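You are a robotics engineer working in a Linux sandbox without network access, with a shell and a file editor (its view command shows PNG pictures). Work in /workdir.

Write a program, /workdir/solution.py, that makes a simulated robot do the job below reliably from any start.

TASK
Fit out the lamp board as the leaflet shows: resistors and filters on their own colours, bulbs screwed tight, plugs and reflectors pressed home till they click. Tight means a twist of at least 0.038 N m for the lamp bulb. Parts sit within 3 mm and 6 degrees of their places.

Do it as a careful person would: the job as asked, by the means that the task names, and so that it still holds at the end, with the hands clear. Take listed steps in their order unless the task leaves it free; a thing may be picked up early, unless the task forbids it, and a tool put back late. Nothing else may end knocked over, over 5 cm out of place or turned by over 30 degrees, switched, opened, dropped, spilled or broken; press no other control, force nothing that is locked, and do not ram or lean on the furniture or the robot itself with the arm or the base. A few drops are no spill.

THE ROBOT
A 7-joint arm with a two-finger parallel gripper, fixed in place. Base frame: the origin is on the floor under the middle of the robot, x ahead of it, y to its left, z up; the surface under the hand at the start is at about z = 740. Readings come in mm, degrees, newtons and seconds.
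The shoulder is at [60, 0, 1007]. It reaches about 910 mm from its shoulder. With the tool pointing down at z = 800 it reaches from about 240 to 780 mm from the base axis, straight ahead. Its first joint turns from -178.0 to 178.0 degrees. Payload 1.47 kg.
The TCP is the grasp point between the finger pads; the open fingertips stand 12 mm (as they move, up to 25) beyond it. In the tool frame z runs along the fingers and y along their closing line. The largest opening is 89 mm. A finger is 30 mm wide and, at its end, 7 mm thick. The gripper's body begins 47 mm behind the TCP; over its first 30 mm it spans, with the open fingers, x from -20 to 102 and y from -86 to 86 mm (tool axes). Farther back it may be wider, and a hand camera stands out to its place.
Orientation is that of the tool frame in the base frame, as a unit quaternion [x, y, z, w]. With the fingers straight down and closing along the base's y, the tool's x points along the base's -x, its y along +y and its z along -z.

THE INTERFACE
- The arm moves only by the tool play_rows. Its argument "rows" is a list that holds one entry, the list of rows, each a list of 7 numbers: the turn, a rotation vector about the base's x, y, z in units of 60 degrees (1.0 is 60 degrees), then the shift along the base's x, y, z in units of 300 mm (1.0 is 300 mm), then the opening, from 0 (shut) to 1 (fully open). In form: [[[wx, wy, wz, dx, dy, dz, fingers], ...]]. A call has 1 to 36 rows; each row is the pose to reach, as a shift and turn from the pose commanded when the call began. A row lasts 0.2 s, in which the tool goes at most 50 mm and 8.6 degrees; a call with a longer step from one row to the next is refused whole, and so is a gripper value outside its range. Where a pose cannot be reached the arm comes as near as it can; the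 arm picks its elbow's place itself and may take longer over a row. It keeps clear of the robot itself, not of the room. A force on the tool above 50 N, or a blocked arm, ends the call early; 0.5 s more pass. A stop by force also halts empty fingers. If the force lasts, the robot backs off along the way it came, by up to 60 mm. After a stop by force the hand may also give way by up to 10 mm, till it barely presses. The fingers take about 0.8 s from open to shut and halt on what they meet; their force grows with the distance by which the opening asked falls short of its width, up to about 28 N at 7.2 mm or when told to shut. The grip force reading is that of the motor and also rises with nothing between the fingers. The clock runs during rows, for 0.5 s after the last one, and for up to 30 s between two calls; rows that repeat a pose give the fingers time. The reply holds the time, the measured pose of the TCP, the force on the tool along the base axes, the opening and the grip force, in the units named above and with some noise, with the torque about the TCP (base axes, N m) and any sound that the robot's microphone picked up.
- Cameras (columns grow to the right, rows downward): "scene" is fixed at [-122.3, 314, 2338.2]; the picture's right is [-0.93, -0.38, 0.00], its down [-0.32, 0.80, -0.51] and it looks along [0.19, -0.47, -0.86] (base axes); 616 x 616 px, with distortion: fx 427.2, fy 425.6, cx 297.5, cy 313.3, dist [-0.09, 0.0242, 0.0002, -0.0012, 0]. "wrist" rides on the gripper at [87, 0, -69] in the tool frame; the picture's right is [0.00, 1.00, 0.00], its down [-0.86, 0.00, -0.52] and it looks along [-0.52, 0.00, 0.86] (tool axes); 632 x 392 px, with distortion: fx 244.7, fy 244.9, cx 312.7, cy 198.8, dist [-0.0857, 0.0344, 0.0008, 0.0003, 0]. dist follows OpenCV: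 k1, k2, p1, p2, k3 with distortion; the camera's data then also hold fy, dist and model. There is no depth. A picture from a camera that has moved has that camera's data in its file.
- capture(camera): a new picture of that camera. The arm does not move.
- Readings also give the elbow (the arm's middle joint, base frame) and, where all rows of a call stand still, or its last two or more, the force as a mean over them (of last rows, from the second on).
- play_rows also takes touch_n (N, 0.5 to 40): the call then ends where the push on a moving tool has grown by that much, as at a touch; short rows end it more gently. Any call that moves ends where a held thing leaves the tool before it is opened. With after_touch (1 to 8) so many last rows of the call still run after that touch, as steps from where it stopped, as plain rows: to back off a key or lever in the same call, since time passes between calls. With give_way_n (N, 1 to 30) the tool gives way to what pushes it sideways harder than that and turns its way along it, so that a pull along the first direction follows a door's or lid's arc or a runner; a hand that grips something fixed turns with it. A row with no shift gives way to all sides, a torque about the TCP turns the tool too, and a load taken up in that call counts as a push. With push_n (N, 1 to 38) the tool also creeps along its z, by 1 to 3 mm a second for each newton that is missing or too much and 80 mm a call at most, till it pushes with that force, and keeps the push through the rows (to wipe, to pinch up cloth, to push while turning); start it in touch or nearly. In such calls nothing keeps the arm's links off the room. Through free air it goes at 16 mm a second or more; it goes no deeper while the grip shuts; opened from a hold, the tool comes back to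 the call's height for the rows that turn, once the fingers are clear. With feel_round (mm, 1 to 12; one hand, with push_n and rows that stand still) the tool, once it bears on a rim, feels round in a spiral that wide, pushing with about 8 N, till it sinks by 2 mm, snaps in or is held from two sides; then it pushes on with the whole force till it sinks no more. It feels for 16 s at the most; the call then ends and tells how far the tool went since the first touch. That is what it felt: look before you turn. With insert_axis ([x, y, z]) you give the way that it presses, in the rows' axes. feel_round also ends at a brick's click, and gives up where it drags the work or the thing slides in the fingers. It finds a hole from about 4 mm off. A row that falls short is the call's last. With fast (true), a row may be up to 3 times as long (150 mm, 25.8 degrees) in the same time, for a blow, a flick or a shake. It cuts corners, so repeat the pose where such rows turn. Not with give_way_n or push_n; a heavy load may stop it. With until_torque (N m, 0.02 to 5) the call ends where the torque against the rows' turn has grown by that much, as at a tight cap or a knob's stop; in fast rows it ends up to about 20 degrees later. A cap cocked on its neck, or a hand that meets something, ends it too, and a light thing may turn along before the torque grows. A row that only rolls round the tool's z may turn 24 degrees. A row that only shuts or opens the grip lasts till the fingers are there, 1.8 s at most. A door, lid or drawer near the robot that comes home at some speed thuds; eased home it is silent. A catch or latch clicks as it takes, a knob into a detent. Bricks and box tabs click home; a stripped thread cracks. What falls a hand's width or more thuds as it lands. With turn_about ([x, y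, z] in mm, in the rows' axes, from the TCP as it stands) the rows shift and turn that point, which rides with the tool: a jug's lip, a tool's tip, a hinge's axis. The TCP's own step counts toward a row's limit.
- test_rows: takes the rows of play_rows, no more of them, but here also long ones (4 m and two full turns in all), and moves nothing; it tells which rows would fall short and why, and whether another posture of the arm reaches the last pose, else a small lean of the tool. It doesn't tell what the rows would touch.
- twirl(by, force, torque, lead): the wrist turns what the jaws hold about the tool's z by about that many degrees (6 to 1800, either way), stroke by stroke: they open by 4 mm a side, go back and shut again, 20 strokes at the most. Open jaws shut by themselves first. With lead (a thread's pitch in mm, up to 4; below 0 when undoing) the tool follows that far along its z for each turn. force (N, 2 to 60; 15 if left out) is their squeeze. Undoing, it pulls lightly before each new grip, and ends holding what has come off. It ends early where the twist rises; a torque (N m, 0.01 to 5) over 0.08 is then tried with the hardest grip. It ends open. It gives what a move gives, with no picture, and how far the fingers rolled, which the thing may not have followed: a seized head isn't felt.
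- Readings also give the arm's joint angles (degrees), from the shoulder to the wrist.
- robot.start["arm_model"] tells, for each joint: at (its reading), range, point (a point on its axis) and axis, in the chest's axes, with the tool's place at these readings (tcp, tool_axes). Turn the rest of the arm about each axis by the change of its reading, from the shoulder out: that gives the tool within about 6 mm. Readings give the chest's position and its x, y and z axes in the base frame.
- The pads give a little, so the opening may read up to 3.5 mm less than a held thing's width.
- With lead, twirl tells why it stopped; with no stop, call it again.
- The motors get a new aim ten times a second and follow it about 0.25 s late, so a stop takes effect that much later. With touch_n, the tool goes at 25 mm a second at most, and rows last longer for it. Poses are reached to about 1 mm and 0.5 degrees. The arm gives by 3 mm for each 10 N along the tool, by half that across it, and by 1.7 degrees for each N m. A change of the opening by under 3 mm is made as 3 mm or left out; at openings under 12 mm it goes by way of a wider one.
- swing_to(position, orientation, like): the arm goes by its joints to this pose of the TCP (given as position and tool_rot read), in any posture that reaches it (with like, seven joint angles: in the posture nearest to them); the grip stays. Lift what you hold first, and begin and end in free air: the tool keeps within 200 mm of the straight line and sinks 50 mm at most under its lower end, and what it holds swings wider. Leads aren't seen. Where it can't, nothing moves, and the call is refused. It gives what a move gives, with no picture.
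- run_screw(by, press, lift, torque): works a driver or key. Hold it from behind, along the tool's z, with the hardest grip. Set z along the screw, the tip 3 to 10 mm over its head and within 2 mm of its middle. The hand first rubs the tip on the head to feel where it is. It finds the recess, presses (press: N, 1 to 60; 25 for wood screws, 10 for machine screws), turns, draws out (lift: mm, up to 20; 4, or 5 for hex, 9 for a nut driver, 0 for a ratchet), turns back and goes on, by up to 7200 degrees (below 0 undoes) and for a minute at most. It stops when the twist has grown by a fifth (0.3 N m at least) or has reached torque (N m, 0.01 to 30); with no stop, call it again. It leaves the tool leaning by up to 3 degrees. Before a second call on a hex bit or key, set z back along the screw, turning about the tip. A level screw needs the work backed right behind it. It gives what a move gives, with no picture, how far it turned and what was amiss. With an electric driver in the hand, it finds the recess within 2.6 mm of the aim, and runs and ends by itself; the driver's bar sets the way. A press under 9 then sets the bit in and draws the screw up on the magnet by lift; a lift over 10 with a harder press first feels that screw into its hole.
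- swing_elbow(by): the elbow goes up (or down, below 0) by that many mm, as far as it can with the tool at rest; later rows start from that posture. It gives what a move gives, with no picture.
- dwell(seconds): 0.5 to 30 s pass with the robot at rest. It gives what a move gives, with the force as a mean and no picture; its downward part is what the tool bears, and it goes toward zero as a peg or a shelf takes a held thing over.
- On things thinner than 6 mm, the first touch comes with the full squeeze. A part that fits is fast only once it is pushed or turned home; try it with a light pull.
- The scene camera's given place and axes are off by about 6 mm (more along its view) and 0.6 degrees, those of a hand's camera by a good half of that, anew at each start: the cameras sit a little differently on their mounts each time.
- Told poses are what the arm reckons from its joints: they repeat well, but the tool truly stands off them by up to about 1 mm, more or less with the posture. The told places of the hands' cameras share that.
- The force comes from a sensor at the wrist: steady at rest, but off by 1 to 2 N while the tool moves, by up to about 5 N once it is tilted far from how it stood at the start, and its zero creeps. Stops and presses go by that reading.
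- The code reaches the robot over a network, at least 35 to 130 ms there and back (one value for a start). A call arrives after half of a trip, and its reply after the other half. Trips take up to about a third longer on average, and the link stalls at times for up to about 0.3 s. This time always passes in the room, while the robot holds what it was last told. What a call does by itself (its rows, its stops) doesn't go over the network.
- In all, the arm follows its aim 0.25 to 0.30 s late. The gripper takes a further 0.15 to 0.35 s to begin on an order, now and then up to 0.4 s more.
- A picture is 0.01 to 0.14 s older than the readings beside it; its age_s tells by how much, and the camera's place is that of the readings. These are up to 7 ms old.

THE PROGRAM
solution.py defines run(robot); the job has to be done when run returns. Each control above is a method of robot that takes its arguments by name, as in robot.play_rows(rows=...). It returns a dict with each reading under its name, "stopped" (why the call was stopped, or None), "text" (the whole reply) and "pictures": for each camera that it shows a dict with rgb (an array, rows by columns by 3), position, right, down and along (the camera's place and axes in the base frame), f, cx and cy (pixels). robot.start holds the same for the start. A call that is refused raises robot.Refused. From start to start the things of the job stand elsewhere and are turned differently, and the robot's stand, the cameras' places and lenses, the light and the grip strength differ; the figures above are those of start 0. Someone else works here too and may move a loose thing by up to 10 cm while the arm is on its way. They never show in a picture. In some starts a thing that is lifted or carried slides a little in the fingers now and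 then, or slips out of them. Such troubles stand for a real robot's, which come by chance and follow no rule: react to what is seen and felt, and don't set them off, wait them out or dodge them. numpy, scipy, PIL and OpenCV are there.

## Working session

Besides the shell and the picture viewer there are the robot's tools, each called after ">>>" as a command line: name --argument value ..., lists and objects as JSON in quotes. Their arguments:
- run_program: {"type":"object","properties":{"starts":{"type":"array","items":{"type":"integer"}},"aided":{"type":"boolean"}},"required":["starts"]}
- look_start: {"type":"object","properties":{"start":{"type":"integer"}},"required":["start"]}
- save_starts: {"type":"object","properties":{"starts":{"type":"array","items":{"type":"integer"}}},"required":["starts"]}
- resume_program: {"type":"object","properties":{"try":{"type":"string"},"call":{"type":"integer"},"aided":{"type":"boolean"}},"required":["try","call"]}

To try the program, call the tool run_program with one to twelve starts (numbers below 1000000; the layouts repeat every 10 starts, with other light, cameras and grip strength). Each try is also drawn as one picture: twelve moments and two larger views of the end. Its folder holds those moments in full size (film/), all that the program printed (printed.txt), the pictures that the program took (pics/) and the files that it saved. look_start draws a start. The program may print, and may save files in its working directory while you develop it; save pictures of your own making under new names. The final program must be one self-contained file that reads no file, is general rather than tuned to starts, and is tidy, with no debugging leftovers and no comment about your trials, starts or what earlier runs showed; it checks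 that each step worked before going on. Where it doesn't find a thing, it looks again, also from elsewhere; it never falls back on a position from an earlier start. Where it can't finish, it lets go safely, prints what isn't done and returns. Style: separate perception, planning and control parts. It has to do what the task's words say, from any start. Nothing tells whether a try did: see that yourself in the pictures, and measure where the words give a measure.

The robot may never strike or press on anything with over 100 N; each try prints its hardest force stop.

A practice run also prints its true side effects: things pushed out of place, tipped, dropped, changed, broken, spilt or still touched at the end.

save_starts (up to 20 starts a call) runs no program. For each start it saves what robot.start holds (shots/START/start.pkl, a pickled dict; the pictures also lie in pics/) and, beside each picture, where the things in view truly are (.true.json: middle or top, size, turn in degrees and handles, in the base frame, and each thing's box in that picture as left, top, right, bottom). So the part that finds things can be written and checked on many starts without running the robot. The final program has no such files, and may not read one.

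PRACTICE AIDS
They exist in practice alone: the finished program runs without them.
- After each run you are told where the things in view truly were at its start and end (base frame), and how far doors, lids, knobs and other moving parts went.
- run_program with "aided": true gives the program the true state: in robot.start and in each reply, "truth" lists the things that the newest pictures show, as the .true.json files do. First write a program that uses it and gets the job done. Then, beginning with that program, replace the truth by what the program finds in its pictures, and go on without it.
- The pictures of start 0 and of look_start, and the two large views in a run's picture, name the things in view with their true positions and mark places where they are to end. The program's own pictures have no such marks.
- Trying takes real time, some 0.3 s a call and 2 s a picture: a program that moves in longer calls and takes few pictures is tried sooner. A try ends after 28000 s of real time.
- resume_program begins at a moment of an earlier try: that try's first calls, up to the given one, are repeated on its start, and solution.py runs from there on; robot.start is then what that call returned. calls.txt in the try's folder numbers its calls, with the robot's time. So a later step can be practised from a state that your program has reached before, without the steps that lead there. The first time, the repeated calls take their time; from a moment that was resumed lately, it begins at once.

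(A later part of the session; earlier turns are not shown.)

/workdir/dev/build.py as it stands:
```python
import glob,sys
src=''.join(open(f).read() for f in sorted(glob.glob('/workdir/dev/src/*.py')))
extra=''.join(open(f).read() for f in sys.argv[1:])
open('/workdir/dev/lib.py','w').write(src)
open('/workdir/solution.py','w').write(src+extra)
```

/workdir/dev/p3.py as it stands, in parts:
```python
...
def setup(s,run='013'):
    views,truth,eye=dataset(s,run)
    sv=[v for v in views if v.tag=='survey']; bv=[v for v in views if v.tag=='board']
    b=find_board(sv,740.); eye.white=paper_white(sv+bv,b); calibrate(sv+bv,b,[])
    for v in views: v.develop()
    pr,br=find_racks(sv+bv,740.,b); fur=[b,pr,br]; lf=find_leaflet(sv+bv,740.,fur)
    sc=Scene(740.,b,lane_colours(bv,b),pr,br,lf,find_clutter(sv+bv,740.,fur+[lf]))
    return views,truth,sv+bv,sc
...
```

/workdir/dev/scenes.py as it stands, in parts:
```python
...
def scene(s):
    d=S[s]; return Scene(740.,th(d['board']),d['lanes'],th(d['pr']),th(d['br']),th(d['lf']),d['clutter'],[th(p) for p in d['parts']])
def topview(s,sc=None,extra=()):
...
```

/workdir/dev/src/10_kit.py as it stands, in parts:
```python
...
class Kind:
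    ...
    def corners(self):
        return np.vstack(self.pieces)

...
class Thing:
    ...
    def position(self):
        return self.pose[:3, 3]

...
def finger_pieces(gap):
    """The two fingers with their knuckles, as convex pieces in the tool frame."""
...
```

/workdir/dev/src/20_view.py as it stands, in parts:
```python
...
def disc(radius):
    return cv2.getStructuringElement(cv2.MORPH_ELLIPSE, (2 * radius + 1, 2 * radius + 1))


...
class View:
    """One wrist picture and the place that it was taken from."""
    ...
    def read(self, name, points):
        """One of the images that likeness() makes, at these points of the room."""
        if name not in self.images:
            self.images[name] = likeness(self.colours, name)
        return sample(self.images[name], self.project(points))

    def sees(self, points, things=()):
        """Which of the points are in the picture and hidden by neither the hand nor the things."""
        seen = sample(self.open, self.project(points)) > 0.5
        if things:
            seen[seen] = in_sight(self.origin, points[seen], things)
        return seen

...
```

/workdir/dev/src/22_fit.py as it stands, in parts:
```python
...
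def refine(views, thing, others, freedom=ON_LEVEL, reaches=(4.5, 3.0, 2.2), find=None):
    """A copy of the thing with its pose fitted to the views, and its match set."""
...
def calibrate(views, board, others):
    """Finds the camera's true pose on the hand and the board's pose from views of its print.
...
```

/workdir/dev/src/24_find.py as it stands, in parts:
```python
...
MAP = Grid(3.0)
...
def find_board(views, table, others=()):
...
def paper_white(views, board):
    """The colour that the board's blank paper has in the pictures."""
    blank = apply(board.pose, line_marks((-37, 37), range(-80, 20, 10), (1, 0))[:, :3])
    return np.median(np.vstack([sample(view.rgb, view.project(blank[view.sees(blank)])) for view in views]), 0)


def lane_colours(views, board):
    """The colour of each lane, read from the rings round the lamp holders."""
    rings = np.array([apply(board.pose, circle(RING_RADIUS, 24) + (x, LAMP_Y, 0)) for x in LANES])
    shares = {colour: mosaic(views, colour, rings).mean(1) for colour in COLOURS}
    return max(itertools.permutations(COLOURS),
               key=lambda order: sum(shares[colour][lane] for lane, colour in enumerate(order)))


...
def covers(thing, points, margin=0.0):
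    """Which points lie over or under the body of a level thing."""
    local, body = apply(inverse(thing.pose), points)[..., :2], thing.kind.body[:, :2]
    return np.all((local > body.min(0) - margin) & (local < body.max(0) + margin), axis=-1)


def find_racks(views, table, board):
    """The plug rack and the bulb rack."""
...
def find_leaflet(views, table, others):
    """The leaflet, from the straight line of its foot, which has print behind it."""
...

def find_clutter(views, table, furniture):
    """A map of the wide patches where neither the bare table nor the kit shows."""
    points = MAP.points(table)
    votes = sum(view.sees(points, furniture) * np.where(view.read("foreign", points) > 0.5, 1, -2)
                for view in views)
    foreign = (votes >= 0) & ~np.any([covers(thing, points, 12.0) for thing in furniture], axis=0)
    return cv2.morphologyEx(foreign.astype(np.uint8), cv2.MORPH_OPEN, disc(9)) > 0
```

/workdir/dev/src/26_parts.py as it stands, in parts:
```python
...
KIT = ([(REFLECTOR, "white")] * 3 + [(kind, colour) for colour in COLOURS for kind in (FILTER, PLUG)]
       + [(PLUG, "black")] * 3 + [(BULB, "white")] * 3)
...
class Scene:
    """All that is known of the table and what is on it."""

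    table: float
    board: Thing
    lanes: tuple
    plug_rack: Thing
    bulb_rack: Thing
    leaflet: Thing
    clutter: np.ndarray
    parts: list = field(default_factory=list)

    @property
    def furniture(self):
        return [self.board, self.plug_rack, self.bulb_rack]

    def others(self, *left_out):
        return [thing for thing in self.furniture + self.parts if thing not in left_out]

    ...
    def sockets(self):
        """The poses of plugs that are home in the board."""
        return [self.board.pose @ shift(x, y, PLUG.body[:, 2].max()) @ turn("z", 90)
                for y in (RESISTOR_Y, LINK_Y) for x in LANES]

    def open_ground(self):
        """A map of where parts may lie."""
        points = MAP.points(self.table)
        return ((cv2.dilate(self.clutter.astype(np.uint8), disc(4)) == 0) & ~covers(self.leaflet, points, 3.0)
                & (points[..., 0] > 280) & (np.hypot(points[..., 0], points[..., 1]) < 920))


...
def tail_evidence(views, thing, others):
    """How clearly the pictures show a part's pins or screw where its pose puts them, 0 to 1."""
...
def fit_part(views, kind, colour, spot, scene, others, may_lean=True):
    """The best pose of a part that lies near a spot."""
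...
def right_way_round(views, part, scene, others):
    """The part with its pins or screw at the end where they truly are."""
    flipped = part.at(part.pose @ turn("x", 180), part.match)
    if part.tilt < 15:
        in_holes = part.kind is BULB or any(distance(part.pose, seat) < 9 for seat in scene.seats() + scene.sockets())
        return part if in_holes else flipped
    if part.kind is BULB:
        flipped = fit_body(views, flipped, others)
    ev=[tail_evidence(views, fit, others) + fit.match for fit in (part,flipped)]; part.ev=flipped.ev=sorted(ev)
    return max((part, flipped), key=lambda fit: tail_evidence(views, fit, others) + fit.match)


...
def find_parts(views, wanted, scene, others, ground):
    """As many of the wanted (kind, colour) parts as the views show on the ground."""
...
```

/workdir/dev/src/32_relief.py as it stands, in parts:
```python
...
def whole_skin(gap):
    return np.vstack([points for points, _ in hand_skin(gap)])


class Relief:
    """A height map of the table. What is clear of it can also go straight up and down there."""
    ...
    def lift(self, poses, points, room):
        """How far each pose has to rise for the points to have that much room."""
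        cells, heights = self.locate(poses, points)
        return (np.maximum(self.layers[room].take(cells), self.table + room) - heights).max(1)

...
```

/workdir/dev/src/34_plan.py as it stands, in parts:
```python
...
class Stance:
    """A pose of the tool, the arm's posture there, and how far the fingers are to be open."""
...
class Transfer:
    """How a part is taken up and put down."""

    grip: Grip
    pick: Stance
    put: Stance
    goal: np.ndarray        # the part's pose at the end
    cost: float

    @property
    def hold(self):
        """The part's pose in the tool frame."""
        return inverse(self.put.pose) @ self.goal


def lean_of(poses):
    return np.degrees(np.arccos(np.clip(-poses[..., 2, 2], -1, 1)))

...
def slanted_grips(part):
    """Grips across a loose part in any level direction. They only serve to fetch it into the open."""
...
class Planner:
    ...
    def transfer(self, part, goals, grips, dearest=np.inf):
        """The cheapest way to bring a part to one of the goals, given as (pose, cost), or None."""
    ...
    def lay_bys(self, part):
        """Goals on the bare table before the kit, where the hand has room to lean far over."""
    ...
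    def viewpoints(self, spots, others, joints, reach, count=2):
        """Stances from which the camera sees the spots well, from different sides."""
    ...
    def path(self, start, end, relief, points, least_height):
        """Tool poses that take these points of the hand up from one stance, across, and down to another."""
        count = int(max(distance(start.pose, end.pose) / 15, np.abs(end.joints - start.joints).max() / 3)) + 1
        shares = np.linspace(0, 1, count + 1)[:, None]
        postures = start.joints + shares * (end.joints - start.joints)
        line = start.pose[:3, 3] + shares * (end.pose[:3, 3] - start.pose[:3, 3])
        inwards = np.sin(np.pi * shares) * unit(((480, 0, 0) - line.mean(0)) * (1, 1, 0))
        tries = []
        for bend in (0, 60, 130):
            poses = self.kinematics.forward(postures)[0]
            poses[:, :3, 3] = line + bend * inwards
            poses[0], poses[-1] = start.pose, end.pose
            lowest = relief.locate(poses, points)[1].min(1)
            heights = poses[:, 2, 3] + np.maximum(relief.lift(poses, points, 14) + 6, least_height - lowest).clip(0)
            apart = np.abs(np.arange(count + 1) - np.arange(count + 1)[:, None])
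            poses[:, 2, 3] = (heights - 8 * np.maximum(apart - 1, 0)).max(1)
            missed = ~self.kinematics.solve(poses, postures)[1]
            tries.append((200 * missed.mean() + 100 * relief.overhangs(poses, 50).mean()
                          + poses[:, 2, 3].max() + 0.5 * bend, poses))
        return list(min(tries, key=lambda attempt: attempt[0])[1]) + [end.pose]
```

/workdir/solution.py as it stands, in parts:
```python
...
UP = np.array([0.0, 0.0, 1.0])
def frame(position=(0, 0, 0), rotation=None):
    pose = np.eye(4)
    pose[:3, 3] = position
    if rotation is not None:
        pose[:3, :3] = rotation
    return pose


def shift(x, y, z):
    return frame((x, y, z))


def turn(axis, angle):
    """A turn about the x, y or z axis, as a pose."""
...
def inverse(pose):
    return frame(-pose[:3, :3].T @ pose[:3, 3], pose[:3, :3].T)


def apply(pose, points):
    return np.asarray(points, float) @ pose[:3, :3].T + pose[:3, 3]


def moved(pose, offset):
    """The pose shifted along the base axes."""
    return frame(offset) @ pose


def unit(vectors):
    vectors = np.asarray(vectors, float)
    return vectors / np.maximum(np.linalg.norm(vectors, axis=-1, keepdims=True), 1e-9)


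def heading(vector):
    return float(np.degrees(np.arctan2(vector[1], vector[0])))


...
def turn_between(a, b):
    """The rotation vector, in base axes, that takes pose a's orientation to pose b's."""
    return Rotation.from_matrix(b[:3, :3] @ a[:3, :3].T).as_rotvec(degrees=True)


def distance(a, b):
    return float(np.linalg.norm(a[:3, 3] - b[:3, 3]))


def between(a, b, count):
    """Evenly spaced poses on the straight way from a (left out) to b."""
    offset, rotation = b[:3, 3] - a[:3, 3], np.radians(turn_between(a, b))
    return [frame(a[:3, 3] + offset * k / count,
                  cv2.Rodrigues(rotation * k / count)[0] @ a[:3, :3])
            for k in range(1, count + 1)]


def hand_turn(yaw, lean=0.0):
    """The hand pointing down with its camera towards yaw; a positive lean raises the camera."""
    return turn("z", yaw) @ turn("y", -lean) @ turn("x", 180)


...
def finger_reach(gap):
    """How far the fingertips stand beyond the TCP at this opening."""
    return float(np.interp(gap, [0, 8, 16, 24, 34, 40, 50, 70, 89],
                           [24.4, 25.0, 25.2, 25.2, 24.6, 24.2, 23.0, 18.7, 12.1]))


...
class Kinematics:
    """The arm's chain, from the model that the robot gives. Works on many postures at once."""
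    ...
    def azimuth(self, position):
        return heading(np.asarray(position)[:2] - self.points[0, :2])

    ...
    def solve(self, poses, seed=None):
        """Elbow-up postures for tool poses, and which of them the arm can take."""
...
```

```bash
cd /workdir/dev; python - <<'E'
p='src/24_find.py'; s=open(p).read()
a=s.index('def find_clutter')
s=s[:a]+'''def clutter_votes(views, table, things):
    """A map that is positive where the views show something else than the bare table."""
    points = MAP.points(table)
    return sum(view.sees(points, things) * np.where(view.read("foreign", points) > 0.5, 1, -2) for view in views)
'''
open(p,'w').write(s)
p='src/26_parts.py'; s=open(p).read()
s=s.replace("    clutter: np.ndarray\n","    votes: np.ndarray       # for clutter, on the map\n")
s=s.replace('''    def others(self''','''    @property
    def clutter(self):
        """A map of the wide patches where neither the bare table nor the kit has been seen."""
        points = MAP.points(self.table)
        kit = np.any([covers(thing, points, 12.0) for thing in self.furniture + [self.leaflet]], axis=0)
        return cv2.morphologyEx(((self.votes >= 0) & ~kit).astype(np.uint8), cv2.MORPH_OPEN, disc(9)) > 0

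    def others(self''')
s=s.replace("    ev=[tail_evidence(views, fit, others) + fit.match for fit in (part,flipped)]; part.ev=flipped.ev=sorted(ev)\n","")
open(p,'w').write(s)
p='src/34_plan.py'; s=open(p).read()
s=s.replace("distance(start.pose, end.pose) / 15, np.abs(end.joints - start.joints).max() / 3)","distance(start.pose, end.pose) / 25, np.abs(end.joints - start.joints).max() / 6)").replace("heights - 8 * np","heights - 12 * np")
s=s.replace("return list(min(tries, key=lambda attempt: attempt[0])[1]) + [end.pose]","poses = list(min(tries, key=lambda attempt: attempt[0])[1])\n        return poses[:1] + poses + poses[-1:] + [end.pose]")
open(p,'w').write(s)
s=open('p3.py').read(); s=s.replace("find_clutter(sv+bv,740.,fur+[lf])","clutter_votes(sv+bv,740.,fur+[lf])"); open('p3.py','w').write(s)
s=open('scenes.py').read(); s=s.replace("d['clutter'],","np.where(d['clutter'],1,-2),"); open('scenes.py','w').write(s)
E
cat > src/40_arm.py <<'E'


# ======================================================================================
# Control
# ======================================================================================

class Trouble(Exception):
    """A step has not gone as planned."""


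class Arm:
    """The robot's controls, in poses."""

    WIDEST = 89.0
    TOUCH = 3.0             # the push that counts as a touch
    HARDEST_PRESS = 42.0

    def __init__(self, robot):
        self.robot, self.reading = robot, robot.start
        self.kinematics, self.eye = Kinematics(robot.start), Eye()
        self.opening = robot.start["finger_gap"]

    @property
    def pose(self):
        return frame(self.reading["position"], Rotation.from_quat(self.reading["tool_rot"]).as_matrix())

    @property
    def stance(self):
        return Stance(self.pose, np.array(self.reading["joint angles"], float), self.gap)

    @property
    def gap(self):
        return float(self.reading["finger_gap"])

    @property
    def force(self):
        return np.array(self.reading.get("mean force", self.reading["contact_force"]), float)

    def look(self):
        return View(self.robot.capture(camera="wrist")["pictures"]["wrist"], self.gap, self.eye)

    def swing(self, stance):
        """Goes by the joints; for high and free air only."""
        self.reading = self.robot.swing_to(position=stance.pose[:3, 3].tolist(),
                                           orientation=Rotation.from_matrix(stance.pose[:3, :3]).as_quat().tolist(),
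                                           like=stance.joints.tolist())

    def play(self, poses, **options):
        """Plays one row for each pose, and tells why that ended early, if it did."""
        start, fingers = self.pose, float(np.clip(self.opening / self.WIDEST, 0, 1))
        rows = [[*(turn_between(start, pose) / 60).tolist(), *((pose - start)[:3, 3] / 300).tolist(), fingers]
                for pose in poses]
        self.reading = self.robot.play_rows(rows=[rows], **options)
        return self.reading["stopped"]

    def rows(self, waypoints, stride):
        """Poses through the waypoints, no further apart than a row may go."""
        poses = [self.pose]
        for waypoint in waypoints:
            steps = max(distance(poses[-1], waypoint) / stride, np.linalg.norm(turn_between(poses[-1], waypoint)) / 7.5)
            poses += between(poses[-1], waypoint, int(steps) + 1)
        return poses[1:]

    def follow(self, waypoints):
        """Goes through the waypoints in free air."""
        poses = self.rows(waypoints, 35.0)
        while poses:
            turns = np.array([np.linalg.norm(turn_between(self.pose, pose)) for pose in poses[:30]])
            count = int(np.cumprod(turns < 160).sum())
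            stopped = self.play(self.rows(poses[:count], 42.0)[:36])
            if stopped:
                raise Trouble(stopped)
            poses = poses[count:]

    def settle(self, pose, within=0.4):
        """Goes to a pose close by as exactly as the arm can."""
        for _ in range(3):
            if distance(self.pose, pose) < within and np.linalg.norm(turn_between(self.pose, pose)) < 0.4:
                break
            self.follow([pose, pose])

    def rise(self, height):
        self.follow([moved(self.pose, height * UP)])

    def feel(self, pose, gentle=8.0):
        """Goes straight towards a pose, the last stretch slowly, and tells whether it touched on the way."""
        length = distance(self.pose, pose)
        slow = moved(pose, (self.pose - pose)[:3, 3] * min(gentle / max(length, 0.1), 1))
        poses = self.rows([slow], max(5.0, length / 14))[:-1] + between(slow, pose, int(min(gentle, length) / 1.3) + 1)
        stopped = self.play(poses[:36], touch_n=self.TOUCH)
        if stopped and "as much as was asked" not in stopped:
            raise Trouble(stopped)
        return bool(stopped)

    def open(self, gap):
        """Sets the opening of the fingers and waits for them."""
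        if abs(gap - self.opening) > 0.5:
            self.opening = min(gap, self.WIDEST)
            self.play([self.pose] * 3)

    def press(self, most=HARDEST_PRESS):
        """Presses straight down from a touch, and tells whether something snapped home.

        The arm would bow outwards under the load; each step gives way to the sideways force.
        """
        self.play([self.pose] * 3)
        rest, total, snapped = self.force, np.zeros(3), False
        outwards = unit(self.pose[:3, 3] * (1, 1, 0))
        for _ in range(14):
            push = self.force - rest
            if snapped or push[2] > most:
                break
            depth = min(4.0, (most + 2 - push[2]) / 1.5)
            step = 0.35 * push * (1, 1, 0) - depth * (UP + 0.25 * outwards * (push[2] > 2))
            total += step
            stopped = self.play(between(self.pose, moved(self.pose, step), 2) + [moved(self.pose, step)] * 2)
            snapped = "heard" in self.reading
            if stopped:
                return snapped
        self.play(between(self.pose, moved(self.pose, -total), 4))
        return snapped

    def twirl(self, torque, lead):
        """Screws in what stands between the fingers, and tells whether it came tight."""
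        self.reading = self.robot.twirl(by=720, force=15, torque=torque, lead=lead)
        self.opening = self.gap
        if self.reading["stopped"] and "rose to the torque" not in self.reading["stopped"]:
            raise Trouble(self.reading["stopped"])
        return bool(self.reading["stopped"])
E
cat > src/50_bench.py <<'E'


# ======================================================================================
# The job: looking and handling
# ======================================================================================

NOMINAL_TABLE = 740.0
# Places of the camera, each with the hand's lean, that together show the table within reach.
SURVEY = [(470, 0, 1050, 25), (450, -300, 1050, 25), (660, -330, 1020, 31), (640, 0, 1040, 15),
          (660, 330, 1020, 31), (450, 300, 1050, 25)]
HOVER = 45.0


class Bench:
    """The arm at the table: keeps the scene up to date, and moves parts about in it."""

    def __init__(self, arm):
        self.arm, self.kinematics = arm, arm.kinematics
        self.scene = self.planner = None
        self.held = None            # the part in the fingers, its pose in the tool frame, and the grip
        self.fitted = {}            # parts on the board, with their poses in the board's frame

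    # ---- moving ----

    def travel(self, stance, lift=0.0):
        """Goes over everything to a stance, or to a height above it."""
        end = Stance(moved(stance.pose, lift * UP), stance.joints)
        points, least_height, left_out = whole_skin(round(self.arm.gap)), self.scene.table + 105, []
        if self.held:
            part, hold, _ = self.held
            points = np.vstack([points, apply(hold, part.kind.corners)])
            least_height, left_out = self.scene.table + 42, [part]
        relief = Relief(self.scene, *left_out)
        self.arm.follow(self.planner.path(self.arm.stance, end, relief, points, least_height))

    # ---- looking ----

    def survey(self):
        """Pictures of the whole table, from high up."""
        if self.scene:
            self.arm.rise(max(self.scene.table + 160 - self.arm.pose[2, 3], 0))
        self.arm.open(self.arm.WIDEST)
        views = []
        for x, y, z, lean in SURVEY:
            camera = hand_turn(self.kinematics.azimuth((x, y)), lean) @ frame(rotation=CAMERA_MOUNT[:3, :3])
            pose = moved(camera, (x, y, z)) @ inverse(CAMERA_MOUNT)
            self.arm.swing(Stance(pose, self.kinematics.solve(pose)[0][0]))
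            views.append(self.arm.look())
        return views

    def views_of(self, thing, reach, count=2):
        """Pictures of a thing from near by."""
        spots = apply(thing.pose, thing.kind.body if thing.kind.marks is None else thing.kind.marks[:, :3])
        views = []
        for stance in self.planner.viewpoints(spots, self.scene.others(thing), self.arm.stance.joints, reach, count):
            self.travel(stance)
            views.append(self.arm.look())
        return views

    def read_scene(self, views, table):
        board = find_board(views, table)
        self.arm.eye.white = paper_white(views, board)
        calibrate(views, board, [])
        furniture = [board, *find_racks(views, table, board)]
        leaflet = find_leaflet(views, table, furniture)
        self.scene = Scene(table, board, lane_colours(views, board), *furniture[1:], leaflet,
                           clutter_votes(views, table, furniture + [leaflet]))
        self.scene.parts = find_parts(views, KIT, self.scene, furniture, self.scene.open_ground())
        self.planner = Planner(self.kinematics, self.scene)

    def feel_table(self):
        """The height of the table, felt with the fingertips on a bare place."""
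        self.arm.open(24)
        poses = np.array([shift(x, y, self.scene.table + finger_reach(24)) @ hand_turn(0)
                          for x in (400, 360) for y in (0, -100, 100, -200, 200)])
        pose = poses[Relief(self.scene).lift(poses, whole_skin(60), 20).round().argmin()]
        self.travel(Stance(pose, self.kinematics.solve(pose)[0][0]), lift=25)
        if not self.arm.feel(moved(pose, -20 * UP), gentle=26):
            raise Trouble("the table was not felt")
        self.arm.rise(3)
        self.arm.feel(moved(self.arm.pose, -6 * UP))
        return self.arm.pose[2, 3] - finger_reach(self.arm.gap)

    def take_stock(self):
        """Finds everything, and learns how the camera sits on the hand."""
        views = self.survey()
        self.read_scene(views, NOMINAL_TABLE)
        table = self.feel_table()
        self.arm.open(self.arm.WIDEST)
        self.read_scene(views + self.views_of(self.scene.board, 220, count=4), table)

    def track(self, views):
        """Brings the poses of the board and the racks up to date, where the views show them well."""
        for thing in self.scene.furniture:
            others = self.scene.others(thing)
            find = outline_sightings if thing.kind is BULB_RACK else None
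            fit = refine(views, thing, others, reaches=(4.5, 4.5, 3.0, 2.2), find=find)
            if fit.match > 0.55:
                thing.pose = fit.pose
        for part, place in self.fitted.items():
            part.pose = self.scene.board.pose @ place

    # ---- handling ----

    def holds(self):
        return self.arm.gap > self.held[2].least - 4.5

    def pick(self, part, transfer):
        """Takes a part up."""
        arm, grip, pose = self.arm, transfer.grip, transfer.pick.pose
        hold = transfer.hold
        arm.open(transfer.pick.gap)
        self.travel(transfer.pick, lift=HOVER)
        arm.settle(moved(pose, HOVER * UP))
        tips = np.vstack(finger_pieces(arm.gap)[:2])
        clearance = apply(pose, tips)[:, 2].min() - self.scene.table
        touched = arm.feel(moved(pose, -(clearance + 2.5) * UP) if clearance < 3 else pose)
        if touched and arm.pose[2, 3] > pose[2, 3] + 1.5:
            raise Trouble(f"the fingers met something over the {part}")
        lying = pose @ hold
        if touched:
            lying = moved(lying, (apply(arm.pose, tips)[:, 2].min() - self.scene.table) * UP)
            arm.rise(1.2)
        arm.open(grip.least - 9)
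        hold = inverse(arm.pose) @ lying
        hold[1, 3] = transfer.hold[1, 3]
        self.held = part, hold, grip
        if self.holds():
            arm.follow(between(arm.pose, moved(arm.pose, 24 * UP), 3))
        if not self.holds():
            self.held = None
            raise Trouble(f"the fingers did not get the {part}")

    def carry(self, transfer, lift):
        """Brings the held part to a height over its goal."""
        self.travel(Stance(transfer.goal @ inverse(self.held[1]), transfer.put.joints), lift)
        if not self.holds():
            raise Trouble(f"the {self.held[0]} slipped out")

    def release(self, gap):
        part, hold, _ = self.held
        part.pose, self.held = self.arm.pose @ hold, None
        self.arm.open(gap)

    def set_down(self, transfer):
        """Lowers the held part onto the table at its goal."""
        self.carry(transfer, lift=20)
        self.arm.feel(moved(self.arm.pose, -24 * UP))
        self.release(transfer.put.gap)
        self.arm.rise(35)
E
cat > log.py <<'E'


np.set_printoptions(precision=1, suppress=True, linewidth=220)
import time, traceback
def slean(T): return np.degrees(np.arcsin(T[2,0]))
def desc(t): return 'None' if t is None else f"c{t.cost:.1f} w{t.grip.width}{'s' if t.grip.cost>3 else ''} L{slean(t.pick.pose):.0f}>{slean(t.put.pose):.0f} p{(t.pick.gap-t.grip.width)/2:.0f}/{(t.put.gap-t.grip.width)/2:.0f} to{t.goal[:3,3].round()}"
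TRUTH={}
def _look(self):
    o=self.robot.capture(camera='wrist'); TRUTH['now']=o.get('truth',[])
    return View(o['pictures']['wrist'],self.gap,self.eye)
Arm.look=_look
def truth_near(p,name='',r=45):
    return [(t['name'],t['centre'],t['yaw'],t.get('tilt')) for t in TRUTH.get('now',[]) if name in t['name'] and np.linalg.norm(np.array(t['centre'])[:2]-p[:2])<r]
E
cat > e1.py <<'E'

def run(robot):
    arm=Arm(robot); b=Bench(arm); b.take_stock(); sc=b.scene; pl=b.planner
    print('table',sc.table,len(sc.parts),'corr',arm.eye.correction[:3,3],'board',sc.board.position,heading(sc.board.pose[:3,0]),truth_near(sc.board.position,'board'),arm.reading['time'])
    def examine(p):
        arm.open(89); vs=b.views_of(p,190); b.track(vs); f=fit_part(vs,p.kind,p.colour,p.position,sc,sc.others(p)); p.pose=f.pose
        print('ex',p,p.position,round(p.tilt),round(f.match,2),truth_near(p.position,r=15))
    def probe(T,d,top,deep):
        P=moved(T,sc.board.pose[:3,:3]@np.array([d[0],d[1],0.]))
        arm.settle(moved(P,top*UP)); t=arm.feel(moved(P,-deep*UP),gentle=top+deep)
        e=inverse(sc.board.pose)[:3,:3]@(arm.pose-T)[:3,3]; F=arm.force; arm.follow([moved(arm.pose,(top-e[2])*UP)])
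        return f'{d}:{e[0]:.1f},{e[1]:.1f},z{e[2]:.1f}{"" if t else "!"}'
    def insert_test(p,goal,free,ds):
        for k in range(3):
            t=pl.transfer(p,[(goal(),0)],p.kind.grips,dearest=7.5 if k or p.tilt<5 else 0)
            print('direct',desc(t))
            if t: break
            t=pl.transfer(p,pl.lay_bys(p),p.kind.grips+slanted_grips(p)); print('lay',desc(t)); b.pick(p,t); print('gap',arm.gap); b.set_down(t); examine(p)
        b.pick(p,t); print('gap',arm.gap,'hold',b.held[1][:3,3],t.hold[:3,3]); b.carry(t,free+12); v=arm.look()
        f=refine([v],sc.board,sc.others(sc.board,p)+[p.at(arm.pose@b.held[1])],reaches=(4.5,3,2.2)); print('hover board',f.position-sc.board.position,round(f.match,2),'held',apply(arm.pose@b.held[1],(p.kind.corners.min(0)+p.kind.corners.max(0))/2),truth_near(arm.pose[:3,3],r=35),arm.stance.joints)
        T=moved(t.goal@inverse(b.held[1]),free*UP)
        print(' '.join(probe(T,d,3,free+2) for d in ds)); return t,T
    ds=[(0,0),(-3,0),(-2,0),(-1,0),(1,0),(2,0),(3,0),(0,-3),(0,-2),(0,-1),(0,1),(0,2),(0,3),(0,0)]
    try:
        p=min((p for p in sc.parts if p.kind is BULB and p.tilt>5),key=lambda p:p.position[0]-p.position[1]); b.track(b.views_of(sc.board,230)); examine(p)
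        t,T=insert_test(p,lambda:sc.board.pose@shift(0,LAMP_Y,12+24.1-5),5,ds)
        arm.feel(moved(T,-7*UP)); b.release(t.put.gap); arm.rise(40); arm.open(89); old=sc.board.position.copy(); b.track(b.views_of(sc.board,230)); print('after',sc.board.position-old,truth_near(p.position))
    except Exception: traceback.print_exc(); arm.rise(30)
    for j,tilt in ((1,True),(4,False)):
      try:
        ps=[p for p in sc.parts if p.kind is PLUG and (p.tilt>5)==tilt and not covers(sc.board,p.position)]
        if not ps: continue
        p=min(ps,key=lambda p:p.position[0]); examine(p)
        t,T=insert_test(p,lambda:sc.sockets()[j],13,[(6,0)]+ds)
        arm.feel(moved(T,-15*UP),gentle=18); print('in',(arm.pose-T)[2,3]); arm.play([arm.pose]*3); F0=arm.force
        for k in range(5):
            arm.play(between(arm.pose,moved(arm.pose,-1.5*UP),2)+[moved(arm.pose,-1.5*UP)]*2); print('  push',(arm.pose-T)[:3,3],arm.force-F0,arm.reading.get('heard'))
        arm.rise(6); b.release(t.put.gap); arm.rise(30); arm.look(); print(truth_near(p.position))
        arm.open(0); top=moved(hand_turn(heading(p.pose[:3,0])),sc.sockets()[j][:3,3]+(12.3+finger_reach(0))*UP); q,ok=arm.kinematics.solve(top)
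        if abs(q[0][6])>95: top=top@turn('z',180); q,ok=arm.kinematics.solve(top)
        b.travel(Stance(top,q[0]),25); arm.feel(moved(top,-1*UP),gentle=16); print('top',(arm.pose-top)[:3,3])
        pp=arm.play
        def lp(*a,**k): r=pp(*a,**k); print('    ',(arm.pose-top)[:3,3],arm.force,arm.reading.get('heard'),r); return r
        arm.play=lp; print('snap',arm.press()); arm.play=pp; arm.rise(40); arm.open(89); old=sc.board.position.copy(); b.track(b.views_of(sc.board,230)); print('after',sc.board.position-old,truth_near(p.position))
      except Exception: traceback.print_exc(); arm.rise(30)
    print(arm.reading['time'])
E
python build.py log.py e1.py; python -c "import ast;ast.parse(open('/workdir/solution.py').read())"
```

```text
(no output)
```

>>> run_program --starts '[2,3,5]' --aided true

```text
start 2: the program ran to its end; ended at 573 s after 386 calls; force stops 0; side effects: none; picture: runs/014_start2/film.png
truly, at the start (base frame, mm): lamp board middle [575.0, 44.0, 762.0], turned -85.0 degrees; red filter middle [620.0, 241.0, 769.0], turned -90.0 degrees; green filter middle [620.0, 385.0, 769.0], turned -90.0 degrees; blue filter middle [620.0, 313.0, 769.0], turned -90.0 degrees; link plug middle [529.0, -310.0, 748.0], turned -170.0 degrees; red resistor plug middle [645.0, -197.0, 768.0], turned -90.0 degrees; lamp bulb middle [492.0, 438.0, 748.0], turned -172.0 degrees; reflector tube middle [705.0, 385.0, 785.0], turned -90.0 degrees; link plug middle [555.0, -197.0, 768.0], turned -90.0 degrees; green resistor plug middle [722.0, -185.0, 748.0], turned -10.0 degrees; lamp bulb middle [548.0, 460.0, 748.0], turned 73.0 degrees; reflector tube middle [705.0, 313.0, 785.0], turned -90.0 degrees; link plug middle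 [555.0, -257.0, 768.0], turned -90.0 degrees; blue resistor plug middle [585.0, -309.0, 748.0], turned 75.0 degrees; lamp bulb middle [788.0, 348.0, 748.0], turned 139.0 degrees; reflector tube middle [705.0, 241.0, 785.0], turned -90.0 degrees
truly, at the end (base frame, mm): lamp board middle [575.0, 44.0, 762.0], turned -85.0 degrees; red filter middle [620.0, 241.0, 769.0], turned -90.0 degrees; green filter middle [620.0, 385.0, 769.0], turned -90.0 degrees; blue filter middle [620.0, 313.0, 769.0], turned -90.0 degrees; link plug middle [557.0, 42.0, 777.0], turned 94.0 degrees; red resistor plug middle [645.0, -197.0, 768.0], turned -90.0 degrees; lamp bulb middle [633.0, 88.0, 780.0], turned -71.0 degrees; reflector tube middle [705.0, 385.0, 785.0], turned -90.0 degrees; link plug middle [509.0, 38.0, 777.0], turned -85.0 degrees; green resistor plug middle [722.0, -185.0, 748.0], turned -10.0 degrees; lamp bulb middle [548.0, 460.0, 748.0], turned 73.0 degrees; reflector tube middle [705.0, 313.0, 785.0], turned -90.0 degrees; lamp bulb middle [788.0, 348.0, 748.0], turned 139.0 degrees; reflector tube middle [705.0, 241.0, 785.0], turned -90.0 degrees; bulb rack middle [625.0, 313.0, 749.0], turned -90.0 degrees; plug rack middle [600.0, -197.0, 751.0], turned -90.0 degrees
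1.7,z-1.1 (0, -2):-0.5,-2.7,z1.4 (0, -1):-0.1,-1.1,z-1.1 (0, 1):0.2,1.7,z1.6 (0, 2):0.4,2.0,z1.4 (0, 3):-0.1,3.1,z1.6 (0, 0):-0.4,-0.6,z-0.8
in -0.5898731158661121
  push [-0.5 -0.2 -1. ] [-0.8  0.1  1.4] None
  push [-0.7 -0.  -3.4] [-1.2  0.8 -0.1] None
  push [-0.6  0.1 -3.9] [-2.8  0.5  0.9] None
  push [-0.8 -0.2 -4.9] [-2.8  1.6  1.3] None
  push [-0.7 -0.3 -7.1] [-2.8  1.5  1.1] None
[('lamp board', [575.0, 44.0, 762.0], -85.0, 0), ('link plug', [557.0, 42.0, 777.0], 94.0, 0)]
top [ 0.2  0.7 -0.5]
     [ 0.2  0.7 -0.6] [ 0.1 -0.2  0.5] None None
     [ 0.6  0.5 -0.6] [-1.1 -0.   7. ] None None
     [ 0.6  0.4 -0.6] [-2.6 -0.7 13.6] None None
     [ 0.6  0.4 -0.6] [-1.9 -0.6 19.3] None None
     [ 0.5  0.4 -0.7] [-3.8 -0.2 26.1] None None
     [ 0.4  0.4 -0.7] [-2.8 -0.3 31.6] None None
     [ 0.3  0.4 -0.6] [-1.7 -0.2 37.2] None None
     [ 0.3  0.4 -0.7] [-2.4 -0.9 43.6] None None
     [-0.1 -0.  -0.4] [ 0.  -0.3  0.9] None None
snap False
after [-0.7 -2.   0. ] [('lamp board', [575.0, 44.0, 762.0], -85.0, 0), ('link plug', [557.0, 42.0, 777.0], 94.0, 0)]
ex black plug [ 554.7 -197.9  774.3] 0 0.81 [('link plug', [555.0, -197.0, 768.0], -90.0, 0)]
direct c1.8 w16 L0>0 p6/6 to[509.  38. 784.]
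gap 16.1 hold [-3.5  0.  19.4] [-3.   0.  18.8]
hover board [-0.4 -1.2  0. ] 0.8 held [509.8  38.  802.9] [('link plug', [510.0, 38.0, 803.0], -85.0, 0)] [  4.5   9.2   0.3 130.7   0.2  40.   -0.2]
(6, 0):6.2,0.6,z-0.0 (0, 0):0.1,-0.5,z-2.0 (-3, 0):-2.8,0.5,z-0.0 (-2, 0):-1.8,0.4,z-0.1 (-1, 0):-1.4,0.3,z-0.0 (1, 0):0.4,-0.0,z-2.1 (2, 0):2.2,-0.1,z-0.0 (3, 0):3.2,0.4,z-0.2 (0, -3):0.2,-2.8,z-0.2 (0, -2):0.2,-0.8,z-2.6 (0, -1):0.2,-0.7,z-2.4 (0, 1):0.2,1.6,z-0.2 (0, 2):0.0,2.5,z-0.2 (0, 3):-0.1,2.9,z-0.4 (0, 0):0.1,-0.0,z-1.8
in -2.400696239226818
  push [-0.3 -0.2 -2.7] [-0.9 -0.   2.1] None
  push [-0.2 -0.4 -3.5] [-1.4 -0.2  4. ] None
  push [-0.3 -0.3 -4. ] [-1.9 -0.1  5.2] None
  push [-0.4 -0.2 -4.5] [-2.8 -0.2  7.3] None
  push [-0.2 -0.3 -7.8] [-1.4 -0.   4.7] None
[('link plug', [509.0, 38.0, 789.0], -85.0, 0)]
top [ 0.2 -0.1 10.6]
     [ 0.3 -0.1 10.7] [ 0.5 -0.4  1.1] None None
     [ 0.3 -0.   9.1] [-1.9 -0.6  6.4] None None
     [-0.6 -0.2  5.9] [ 0.5 -0.4  5.5] None None
     [-0.2 -0.2  4.7] [-1.4 -0.5 11.1] None None
     [-0.6 -0.3  4. ] [-0.5 -0.6 16.1] None None
     [-1.3 -0.4 -0.6] [ 2.  -1.  13.9] snap None
     [-0.  -0.1 10.3] [ 0.6 -0.2 -0.1] None None
snap True
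after [-0.4 -1.   0. ] [('link plug', [509.0, 38.0, 777.0], -85.0, 1)]
573.3

start 3: the program ran to its end; ended at 433 s after 271 calls; force stops 1, the hardest at 222 N; side effects: none; picture: runs/014_start3/film.png
truly, at the start (base frame, mm): lamp board middle [604.0, 7.0, 762.0], turned -87.0 degrees; red filter middle [620.0, 191.0, 769.0], turned -90.0 degrees; green filter middle [620.0, 335.0, 769.0], turned -90.0 degrees; blue filter middle [620.0, 263.0, 769.0], turned -90.0 degrees; link plug middle [555.0, -187.0, 768.0], turned -90.0 degrees; red resistor plug middle [742.0, -255.0, 748.0], turned -84.0 degrees; lamp bulb middle [610.0, 422.0, 748.0], turned -143.0 degrees; reflector tube middle [705.0, 335.0, 785.0], turned -90.0 degrees; link plug middle [565.0, -399.0, 759.0], turned -85.0 degrees; green resistor plug middle [722.0, -294.0, 748.0], turned 170.0 degrees; lamp bulb middle [488.0, 324.0, 748.0], turned -128.0 degrees; reflector tube middle [705.0, 263.0, 785.0], turned -90.0 degrees; link plug middle [488.0, -226.0, 748.0], turned -87.0 degrees; blue resistor plug middle [645.0, -187.0, 768.0], turned -90.0 degrees; reflector tube middle [705.0, 191.0, 785.0], turned -90.0 degrees; bulb rack middle [625.0, 263.0, 749.0], turned -90.0 degrees
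truly, at the end (base frame, mm): lamp board middle [603.0, 5.0, 762.0], turned -88.0 degrees; green filter middle [620.0, 335.0, 769.0], turned -90.0 degrees; blue filter middle [620.0, 263.0, 769.0], turned -90.0 degrees; link plug middle [535.0, -32.0, 780.0], turned 179.0 degrees; red resistor plug middle [742.0, -255.0, 748.0], turned -84.0 degrees; link plug middle [565.0, -399.0, 759.0], turned -85.0 degrees; green resistor plug middle [722.0, -294.0, 748.0], turned 170.0 degrees; lamp bulb middle [641.0, 63.0, 780.0], turned -82.0 degrees; link plug middle [488.0, -231.0, 748.0], turned -90.0 degrees; blue resistor plug middle [645.0, -187.0, 768.0], turned -90.0 degrees; plug rack middle [600.0, -247.0, 751.0], turned -90.0 degrees; bulb rack middle [625.0, 263.0, 749.0], turned -90.0 degrees; lamp board leaflet middle [884.0, -87.0, 873.0], turned -91.0 degrees
1  756.1] 91 0.56 [('link plug', [488.0, -226.0, 748.0], -87.0, 90)]
direct None
lay c4.3 w38 L-45>-2 p6/6 to[ 385. -180.  748.]
Traceback (most recent call last):
  File "solution.py", line 1594, in run
    t,T=insert_test(p,lambda:sc.sockets()[j],13,[(6,0)]+ds)
        ~~~~~~~~~~~^^^^^^^^^^^^^^^^^^^^^^^^^^^^^^^^^^^^^^^^
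  File "solution.py", line 1578, in insert_test
    t=pl.transfer(p,pl.lay_bys(p),p.kind.grips+slanted_grips(p)); print('lay',desc(t)); b.pick(p,t); print('gap',arm.gap); b.set_down(t); examine(p)
                                                                                        ~~~~~~^^^^^
  File "solution.py", line 1529, in pick
    raise Trouble(f"the fingers did not get the {part}")
<run_path>.Trouble: the fingers did not get the black plug
ex black plug [ 554.8 -186.1  774.5] 0 0.8 [('link plug', [555.0, -187.0, 768.0], -90.0, 0)]
direct c1.3 w34 L0>-0 p6/6 to[538.   4. 784.]
gap 34.0 hold [ 0.7 -0.  18.3] [-0.  -0.  18.2]
hover board [-0.6 -0.3  0. ] 0.78 held [538.    4.5 802.8] [('link plug', [538.0, 3.0, 803.0], -88.0, 0)] [  9.4  13.3  -9.1 125.5   3.2  41.4 -93.7]
(6, 0):5.8,0.3,z0.2 (0, 0):-0.4,0.4,z-1.9 (-3, 0):-3.2,-0.2,z0.3 (-2, 0):-0.6,-0.2,z-1.6 (-1, 0):-0.1,0.3,z-2.1 (1, 0):0.0,0.3,z-1.8 (2, 0):1.7,-0.2,z0.2 (3, 0):3.4,0.2,z0.1 (0, -3):0.3,-2.7,z0.1 (0, -2):0.2,-1.9,z0.1 (0, -1):0.0,-0.0,z-2.7 (0, 1):0.0,0.6,z-1.9 (0, 2):0.1,2.4,z-0.1 (0, 3):0.2,2.5,z0.2 (0, 0):-0.3,0.4,z-2.4
in -2.4982350618147393
  push [-0.1 -0.  -2.9] [-0.9  0.   2.2] None
  push [ 0.2  0.1 -3.4] [-1.8 -0.   4.3] None
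  push [ 0.5 -0.  -3.9] [-1.9  0.7  5.9] None
  push [ 0.5 -0.  -4.1] [-3.1  0.7  8.2] None
  push [ 0.4  0.1 -4.7] [-3.9  0.6 10. ] None
[('link plug', [536.0, -11.0, 780.0], 169.0, 90)]
top [-0.   0.3 -1.4]
     [ 0.1  0.3 -1.2] [-0.3  0.1 -0.3] None None
     [ 0.3  0.2 -4.7] [-0.3  0.2 -0.4] None None
     [ 0.4  0.6 -8.7] [-0.1  0.1  0.4] None None
     [ 1.2  0.6 -8.9] [-1.   1.1  7.4] None None
     [ 1.8  2.3 -9.1] [-1.9  1.9 13.8] None None
     [ 2.9  4.7 -9.5] [ 0.8  3.8 17.9] None None
     [  3.9   6.9 -10.2] [ 1.9  5.5 21.7] None None
     [  3.9   7.  -10.3] [-1.6  3.6 30.3] None None
     [  3.7   7.1 -10.5] [-3.5  1.8 37.4] None None
     [ -3.7   5.1 -24.7] [-5.5  5.5 41.7] None stopped in row 4: the force on the tool passed its limit at 222 N (the readings are from after the stop); the commanded pose is now the measured one
snap False
after [-0.2  0.1  0. ] [('link plug', [535.0, -32.0, 780.0], 179.0, 90)]
433.2

start 5: the program ran to its end; ended at 600 s after 385 calls; force stops 0; side effects: none; picture: runs/014_start5/film.png
truly, at the start (base frame, mm): lamp board middle [642.0, -99.0, 762.0], turned 88.0 degrees; red filter middle [620.0, 91.0, 769.0], turned -90.0 degrees; green filter middle [620.0, 235.0, 769.0], turned -90.0 degrees; blue filter middle [620.0, 163.0, 769.0], turned -90.0 degrees; link plug middle [487.0, -279.0, 748.0], turned -79.0 degrees; red resistor plug middle [696.0, -441.0, 748.0], turned 124.0 degrees; lamp bulb middle [492.0, 267.0, 748.0], turned 48.0 degrees; reflector tube middle [705.0, 235.0, 785.0], turned -90.0 degrees; link plug middle [556.0, -318.0, 768.0], turned -102.0 degrees; green resistor plug middle [720.0, -318.0, 748.0], turned 88.0 degrees; lamp bulb middle [543.0, 290.0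, 748.0], turned 178.0 degrees; reflector tube middle [705.0, 163.0, 785.0], turned -90.0 degrees; link plug middle [560.0, -444.0, 748.0], turned 131.0 degrees; blue resistor plug middle [656.0, -278.0, 768.0], turned -102.0 degrees; lamp bulb middle [772.0, 155.0, 748.0], turned -111.0 degrees; reflector tube middle [705.0, 91.0, 785.0], turned -90.0 degrees
truly, at the end (base frame, mm): lamp board middle [637.0, -99.0, 762.0], turned 88.0 degrees; red filter middle [620.0, 91.0, 769.0], turned -90.0 degrees; green filter middle [620.0, 235.0, 769.0], turned -90.0 degrees; blue filter middle [620.0, 163.0, 769.0], turned -90.0 degrees; link plug middle [655.0, -100.0, 777.0], turned 88.0 degrees; red resistor plug middle [696.0, -441.0, 748.0], turned 124.0 degrees; lamp bulb middle [578.0, -153.0, 780.0], turned 71.0 degrees; reflector tube middle [705.0, 235.0, 785.0], turned -90.0 degrees; link plug middle [703.0, -102.0, 777.0], turned -92.0 degrees; green resistor plug middle [720.0, -318.0, 748.0], turned 88.0 degrees; lamp bulb middle [543.0, 290.0, 748.0], turned 178.0 degrees; reflector tube middle [705.0, 163.0, 785.0], turned -90.0 degrees; link plug middle [560.0, -444.0, 748.0], turned 131.0 degrees; blue resistor plug middle [656.0, -278.0, 768.0], turned -102.0 degrees; lamp bulb middle [772.0, 155.0, 748.0], turned -111.0 degrees; reflector tube middle [705.0, 91.0, 785.0], turned -90.0 degrees
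 0.4  0.4 -7.9] [-0.1 -0.   0.3] None
  push [ 0.3  0.4 -8.4] [1.3 0.1 0.8] None
  push [ 0.3  0.6 -9.8] [1.6 0.3 1. ] None
  push [  0.4   0.5 -10.9] [1.7 0.2 1.5] None
[('lamp board', [637.0, -99.0, 762.0], 88.0, 0), ('link plug', [655.0, -100.0, 777.0], 88.0, 0)]
top [ 0.1  0.5 -0.3]
     [ 0.1  0.5 -0.3] [ 0.3 -0.1  2.3] None None
     [ 0.3  0.4 -0.4] [-3.   0.8  9. ] None None
     [ 0.5  0.3 -0.4] [ 0.  -0.2 13.5] None None
     [ 0.5  0.2 -0.4] [-1.   0.9 19.1] None None
     [ 0.5  0.3 -0.4] [-1.5  0.9 24.7] None None
     [ 0.3  0.3 -0.4] [-0.2  1.  29.4] None None
     [ 0.3  0.3 -0.4] [-0.5  0.8 34.5] None None
     [ 0.2  0.3 -0.4] [-0.7  0.6 39.9] None None
     [ 0.1  0.3 -0.4] [-1.   0.6 45.2] None None
     [-0.4  0.5 -0.3] [ 0.2 -1.1  3.4] None None
snap False
after [0.  0.3 0. ] [('lamp board', [637.0, -99.0, 762.0], 88.0, 0), ('link plug', [655.0, -100.0, 777.0], 88.0, 0)]
solution.py:402: RuntimeWarning: invalid value encountered in divide
  points = loop[index] + edges[index] * (1 - (ends[index] - steps) / lengths[index])[:, None]
ex black plug [ 555.2 -318.3  774.7] 0 0.8 [('link plug', [556.0, -318.0, 768.0], -102.0, 0)]
direct c1.8 w16 L0>-0 p6/6 to[ 703. -102.  785.]
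gap 15.9 hold [-3.7  0.  19.1] [-3.   0.  18.8]
hover board [-0.5 -0.2  0. ] 0.85 held [ 703.  -101.9  804.1] [('link plug', [703.0, -101.0, 803.0], -92.0, 0)] [ 16.4  51.5 -39.6  74.2  33.6  65.6 -24. ]
(6, 0):6.0,-0.6,z0.5 (0, 0):0.2,-0.2,z-3.6 (-3, 0):-2.9,-0.2,z0.2 (-2, 0):-2.1,-0.7,z0.2 (-1, 0):0.2,-0.5,z-1.9 (1, 0):0.3,-0.1,z-3.0 (2, 0):2.3,-0.4,z0.3 (3, 0):3.2,0.5,z0.3 (0, -3):-0.3,-3.1,z0.5 (0, -2):0.3,-2.1,z0.1 (0, -1):-0.0,-0.2,z-1.8 (0, 1):-0.0,0.6,z-3.0 (0, 2):0.2,2.2,z0.2 (0, 3):-0.0,3.0,z0.2 (0, 0):0.2,-0.6,z-3.3
in -2.800011825769843
  push [ 0.3  0.1 -2.7] [-0.2  0.2  2. ] None
  push [ 0.1 -0.  -3.4] [-1.   0.3  4.1] None
  push [ 0.1 -0.  -3.9] [-1.8  0.6  5.7] None
  push [ 0.3 -0.1 -4.5] [-2.5  0.7  7. ] None
  push [ 0.1 -0.1 -7.4] [-1.5  0.4  4.1] None
[('link plug', [703.0, -102.0, 785.0], -92.0, 0)]
top [-0.2  0.1  7.4]
     [-0.2 -0.   7.7] [ 0.5 -0.7  0.1] None None
     [ 0.2 -0.1  6.3] [-1.  -0.3  4. ] None None
     [-0.  -0.   5.8] [-0.6 -0.3  7.7] None None
     [-0.5 -0.2  4.8] [-0.3 -0.4 11.3] None None
     [-0.7 -0.1  3.9] [-0.2 -0.7 15.2] None None
     [-1.3 -0.2  0. ] [ 1.6 -0.6 14.6] snap None
     [-0.  -0.2  7.2] [ 0.3 -0.6 -0.4] None None
snap True
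after [-0.3 -0.1  0. ] [('link plug', [703.0, -102.0, 777.0], -92.0, 1)]
599.4
```

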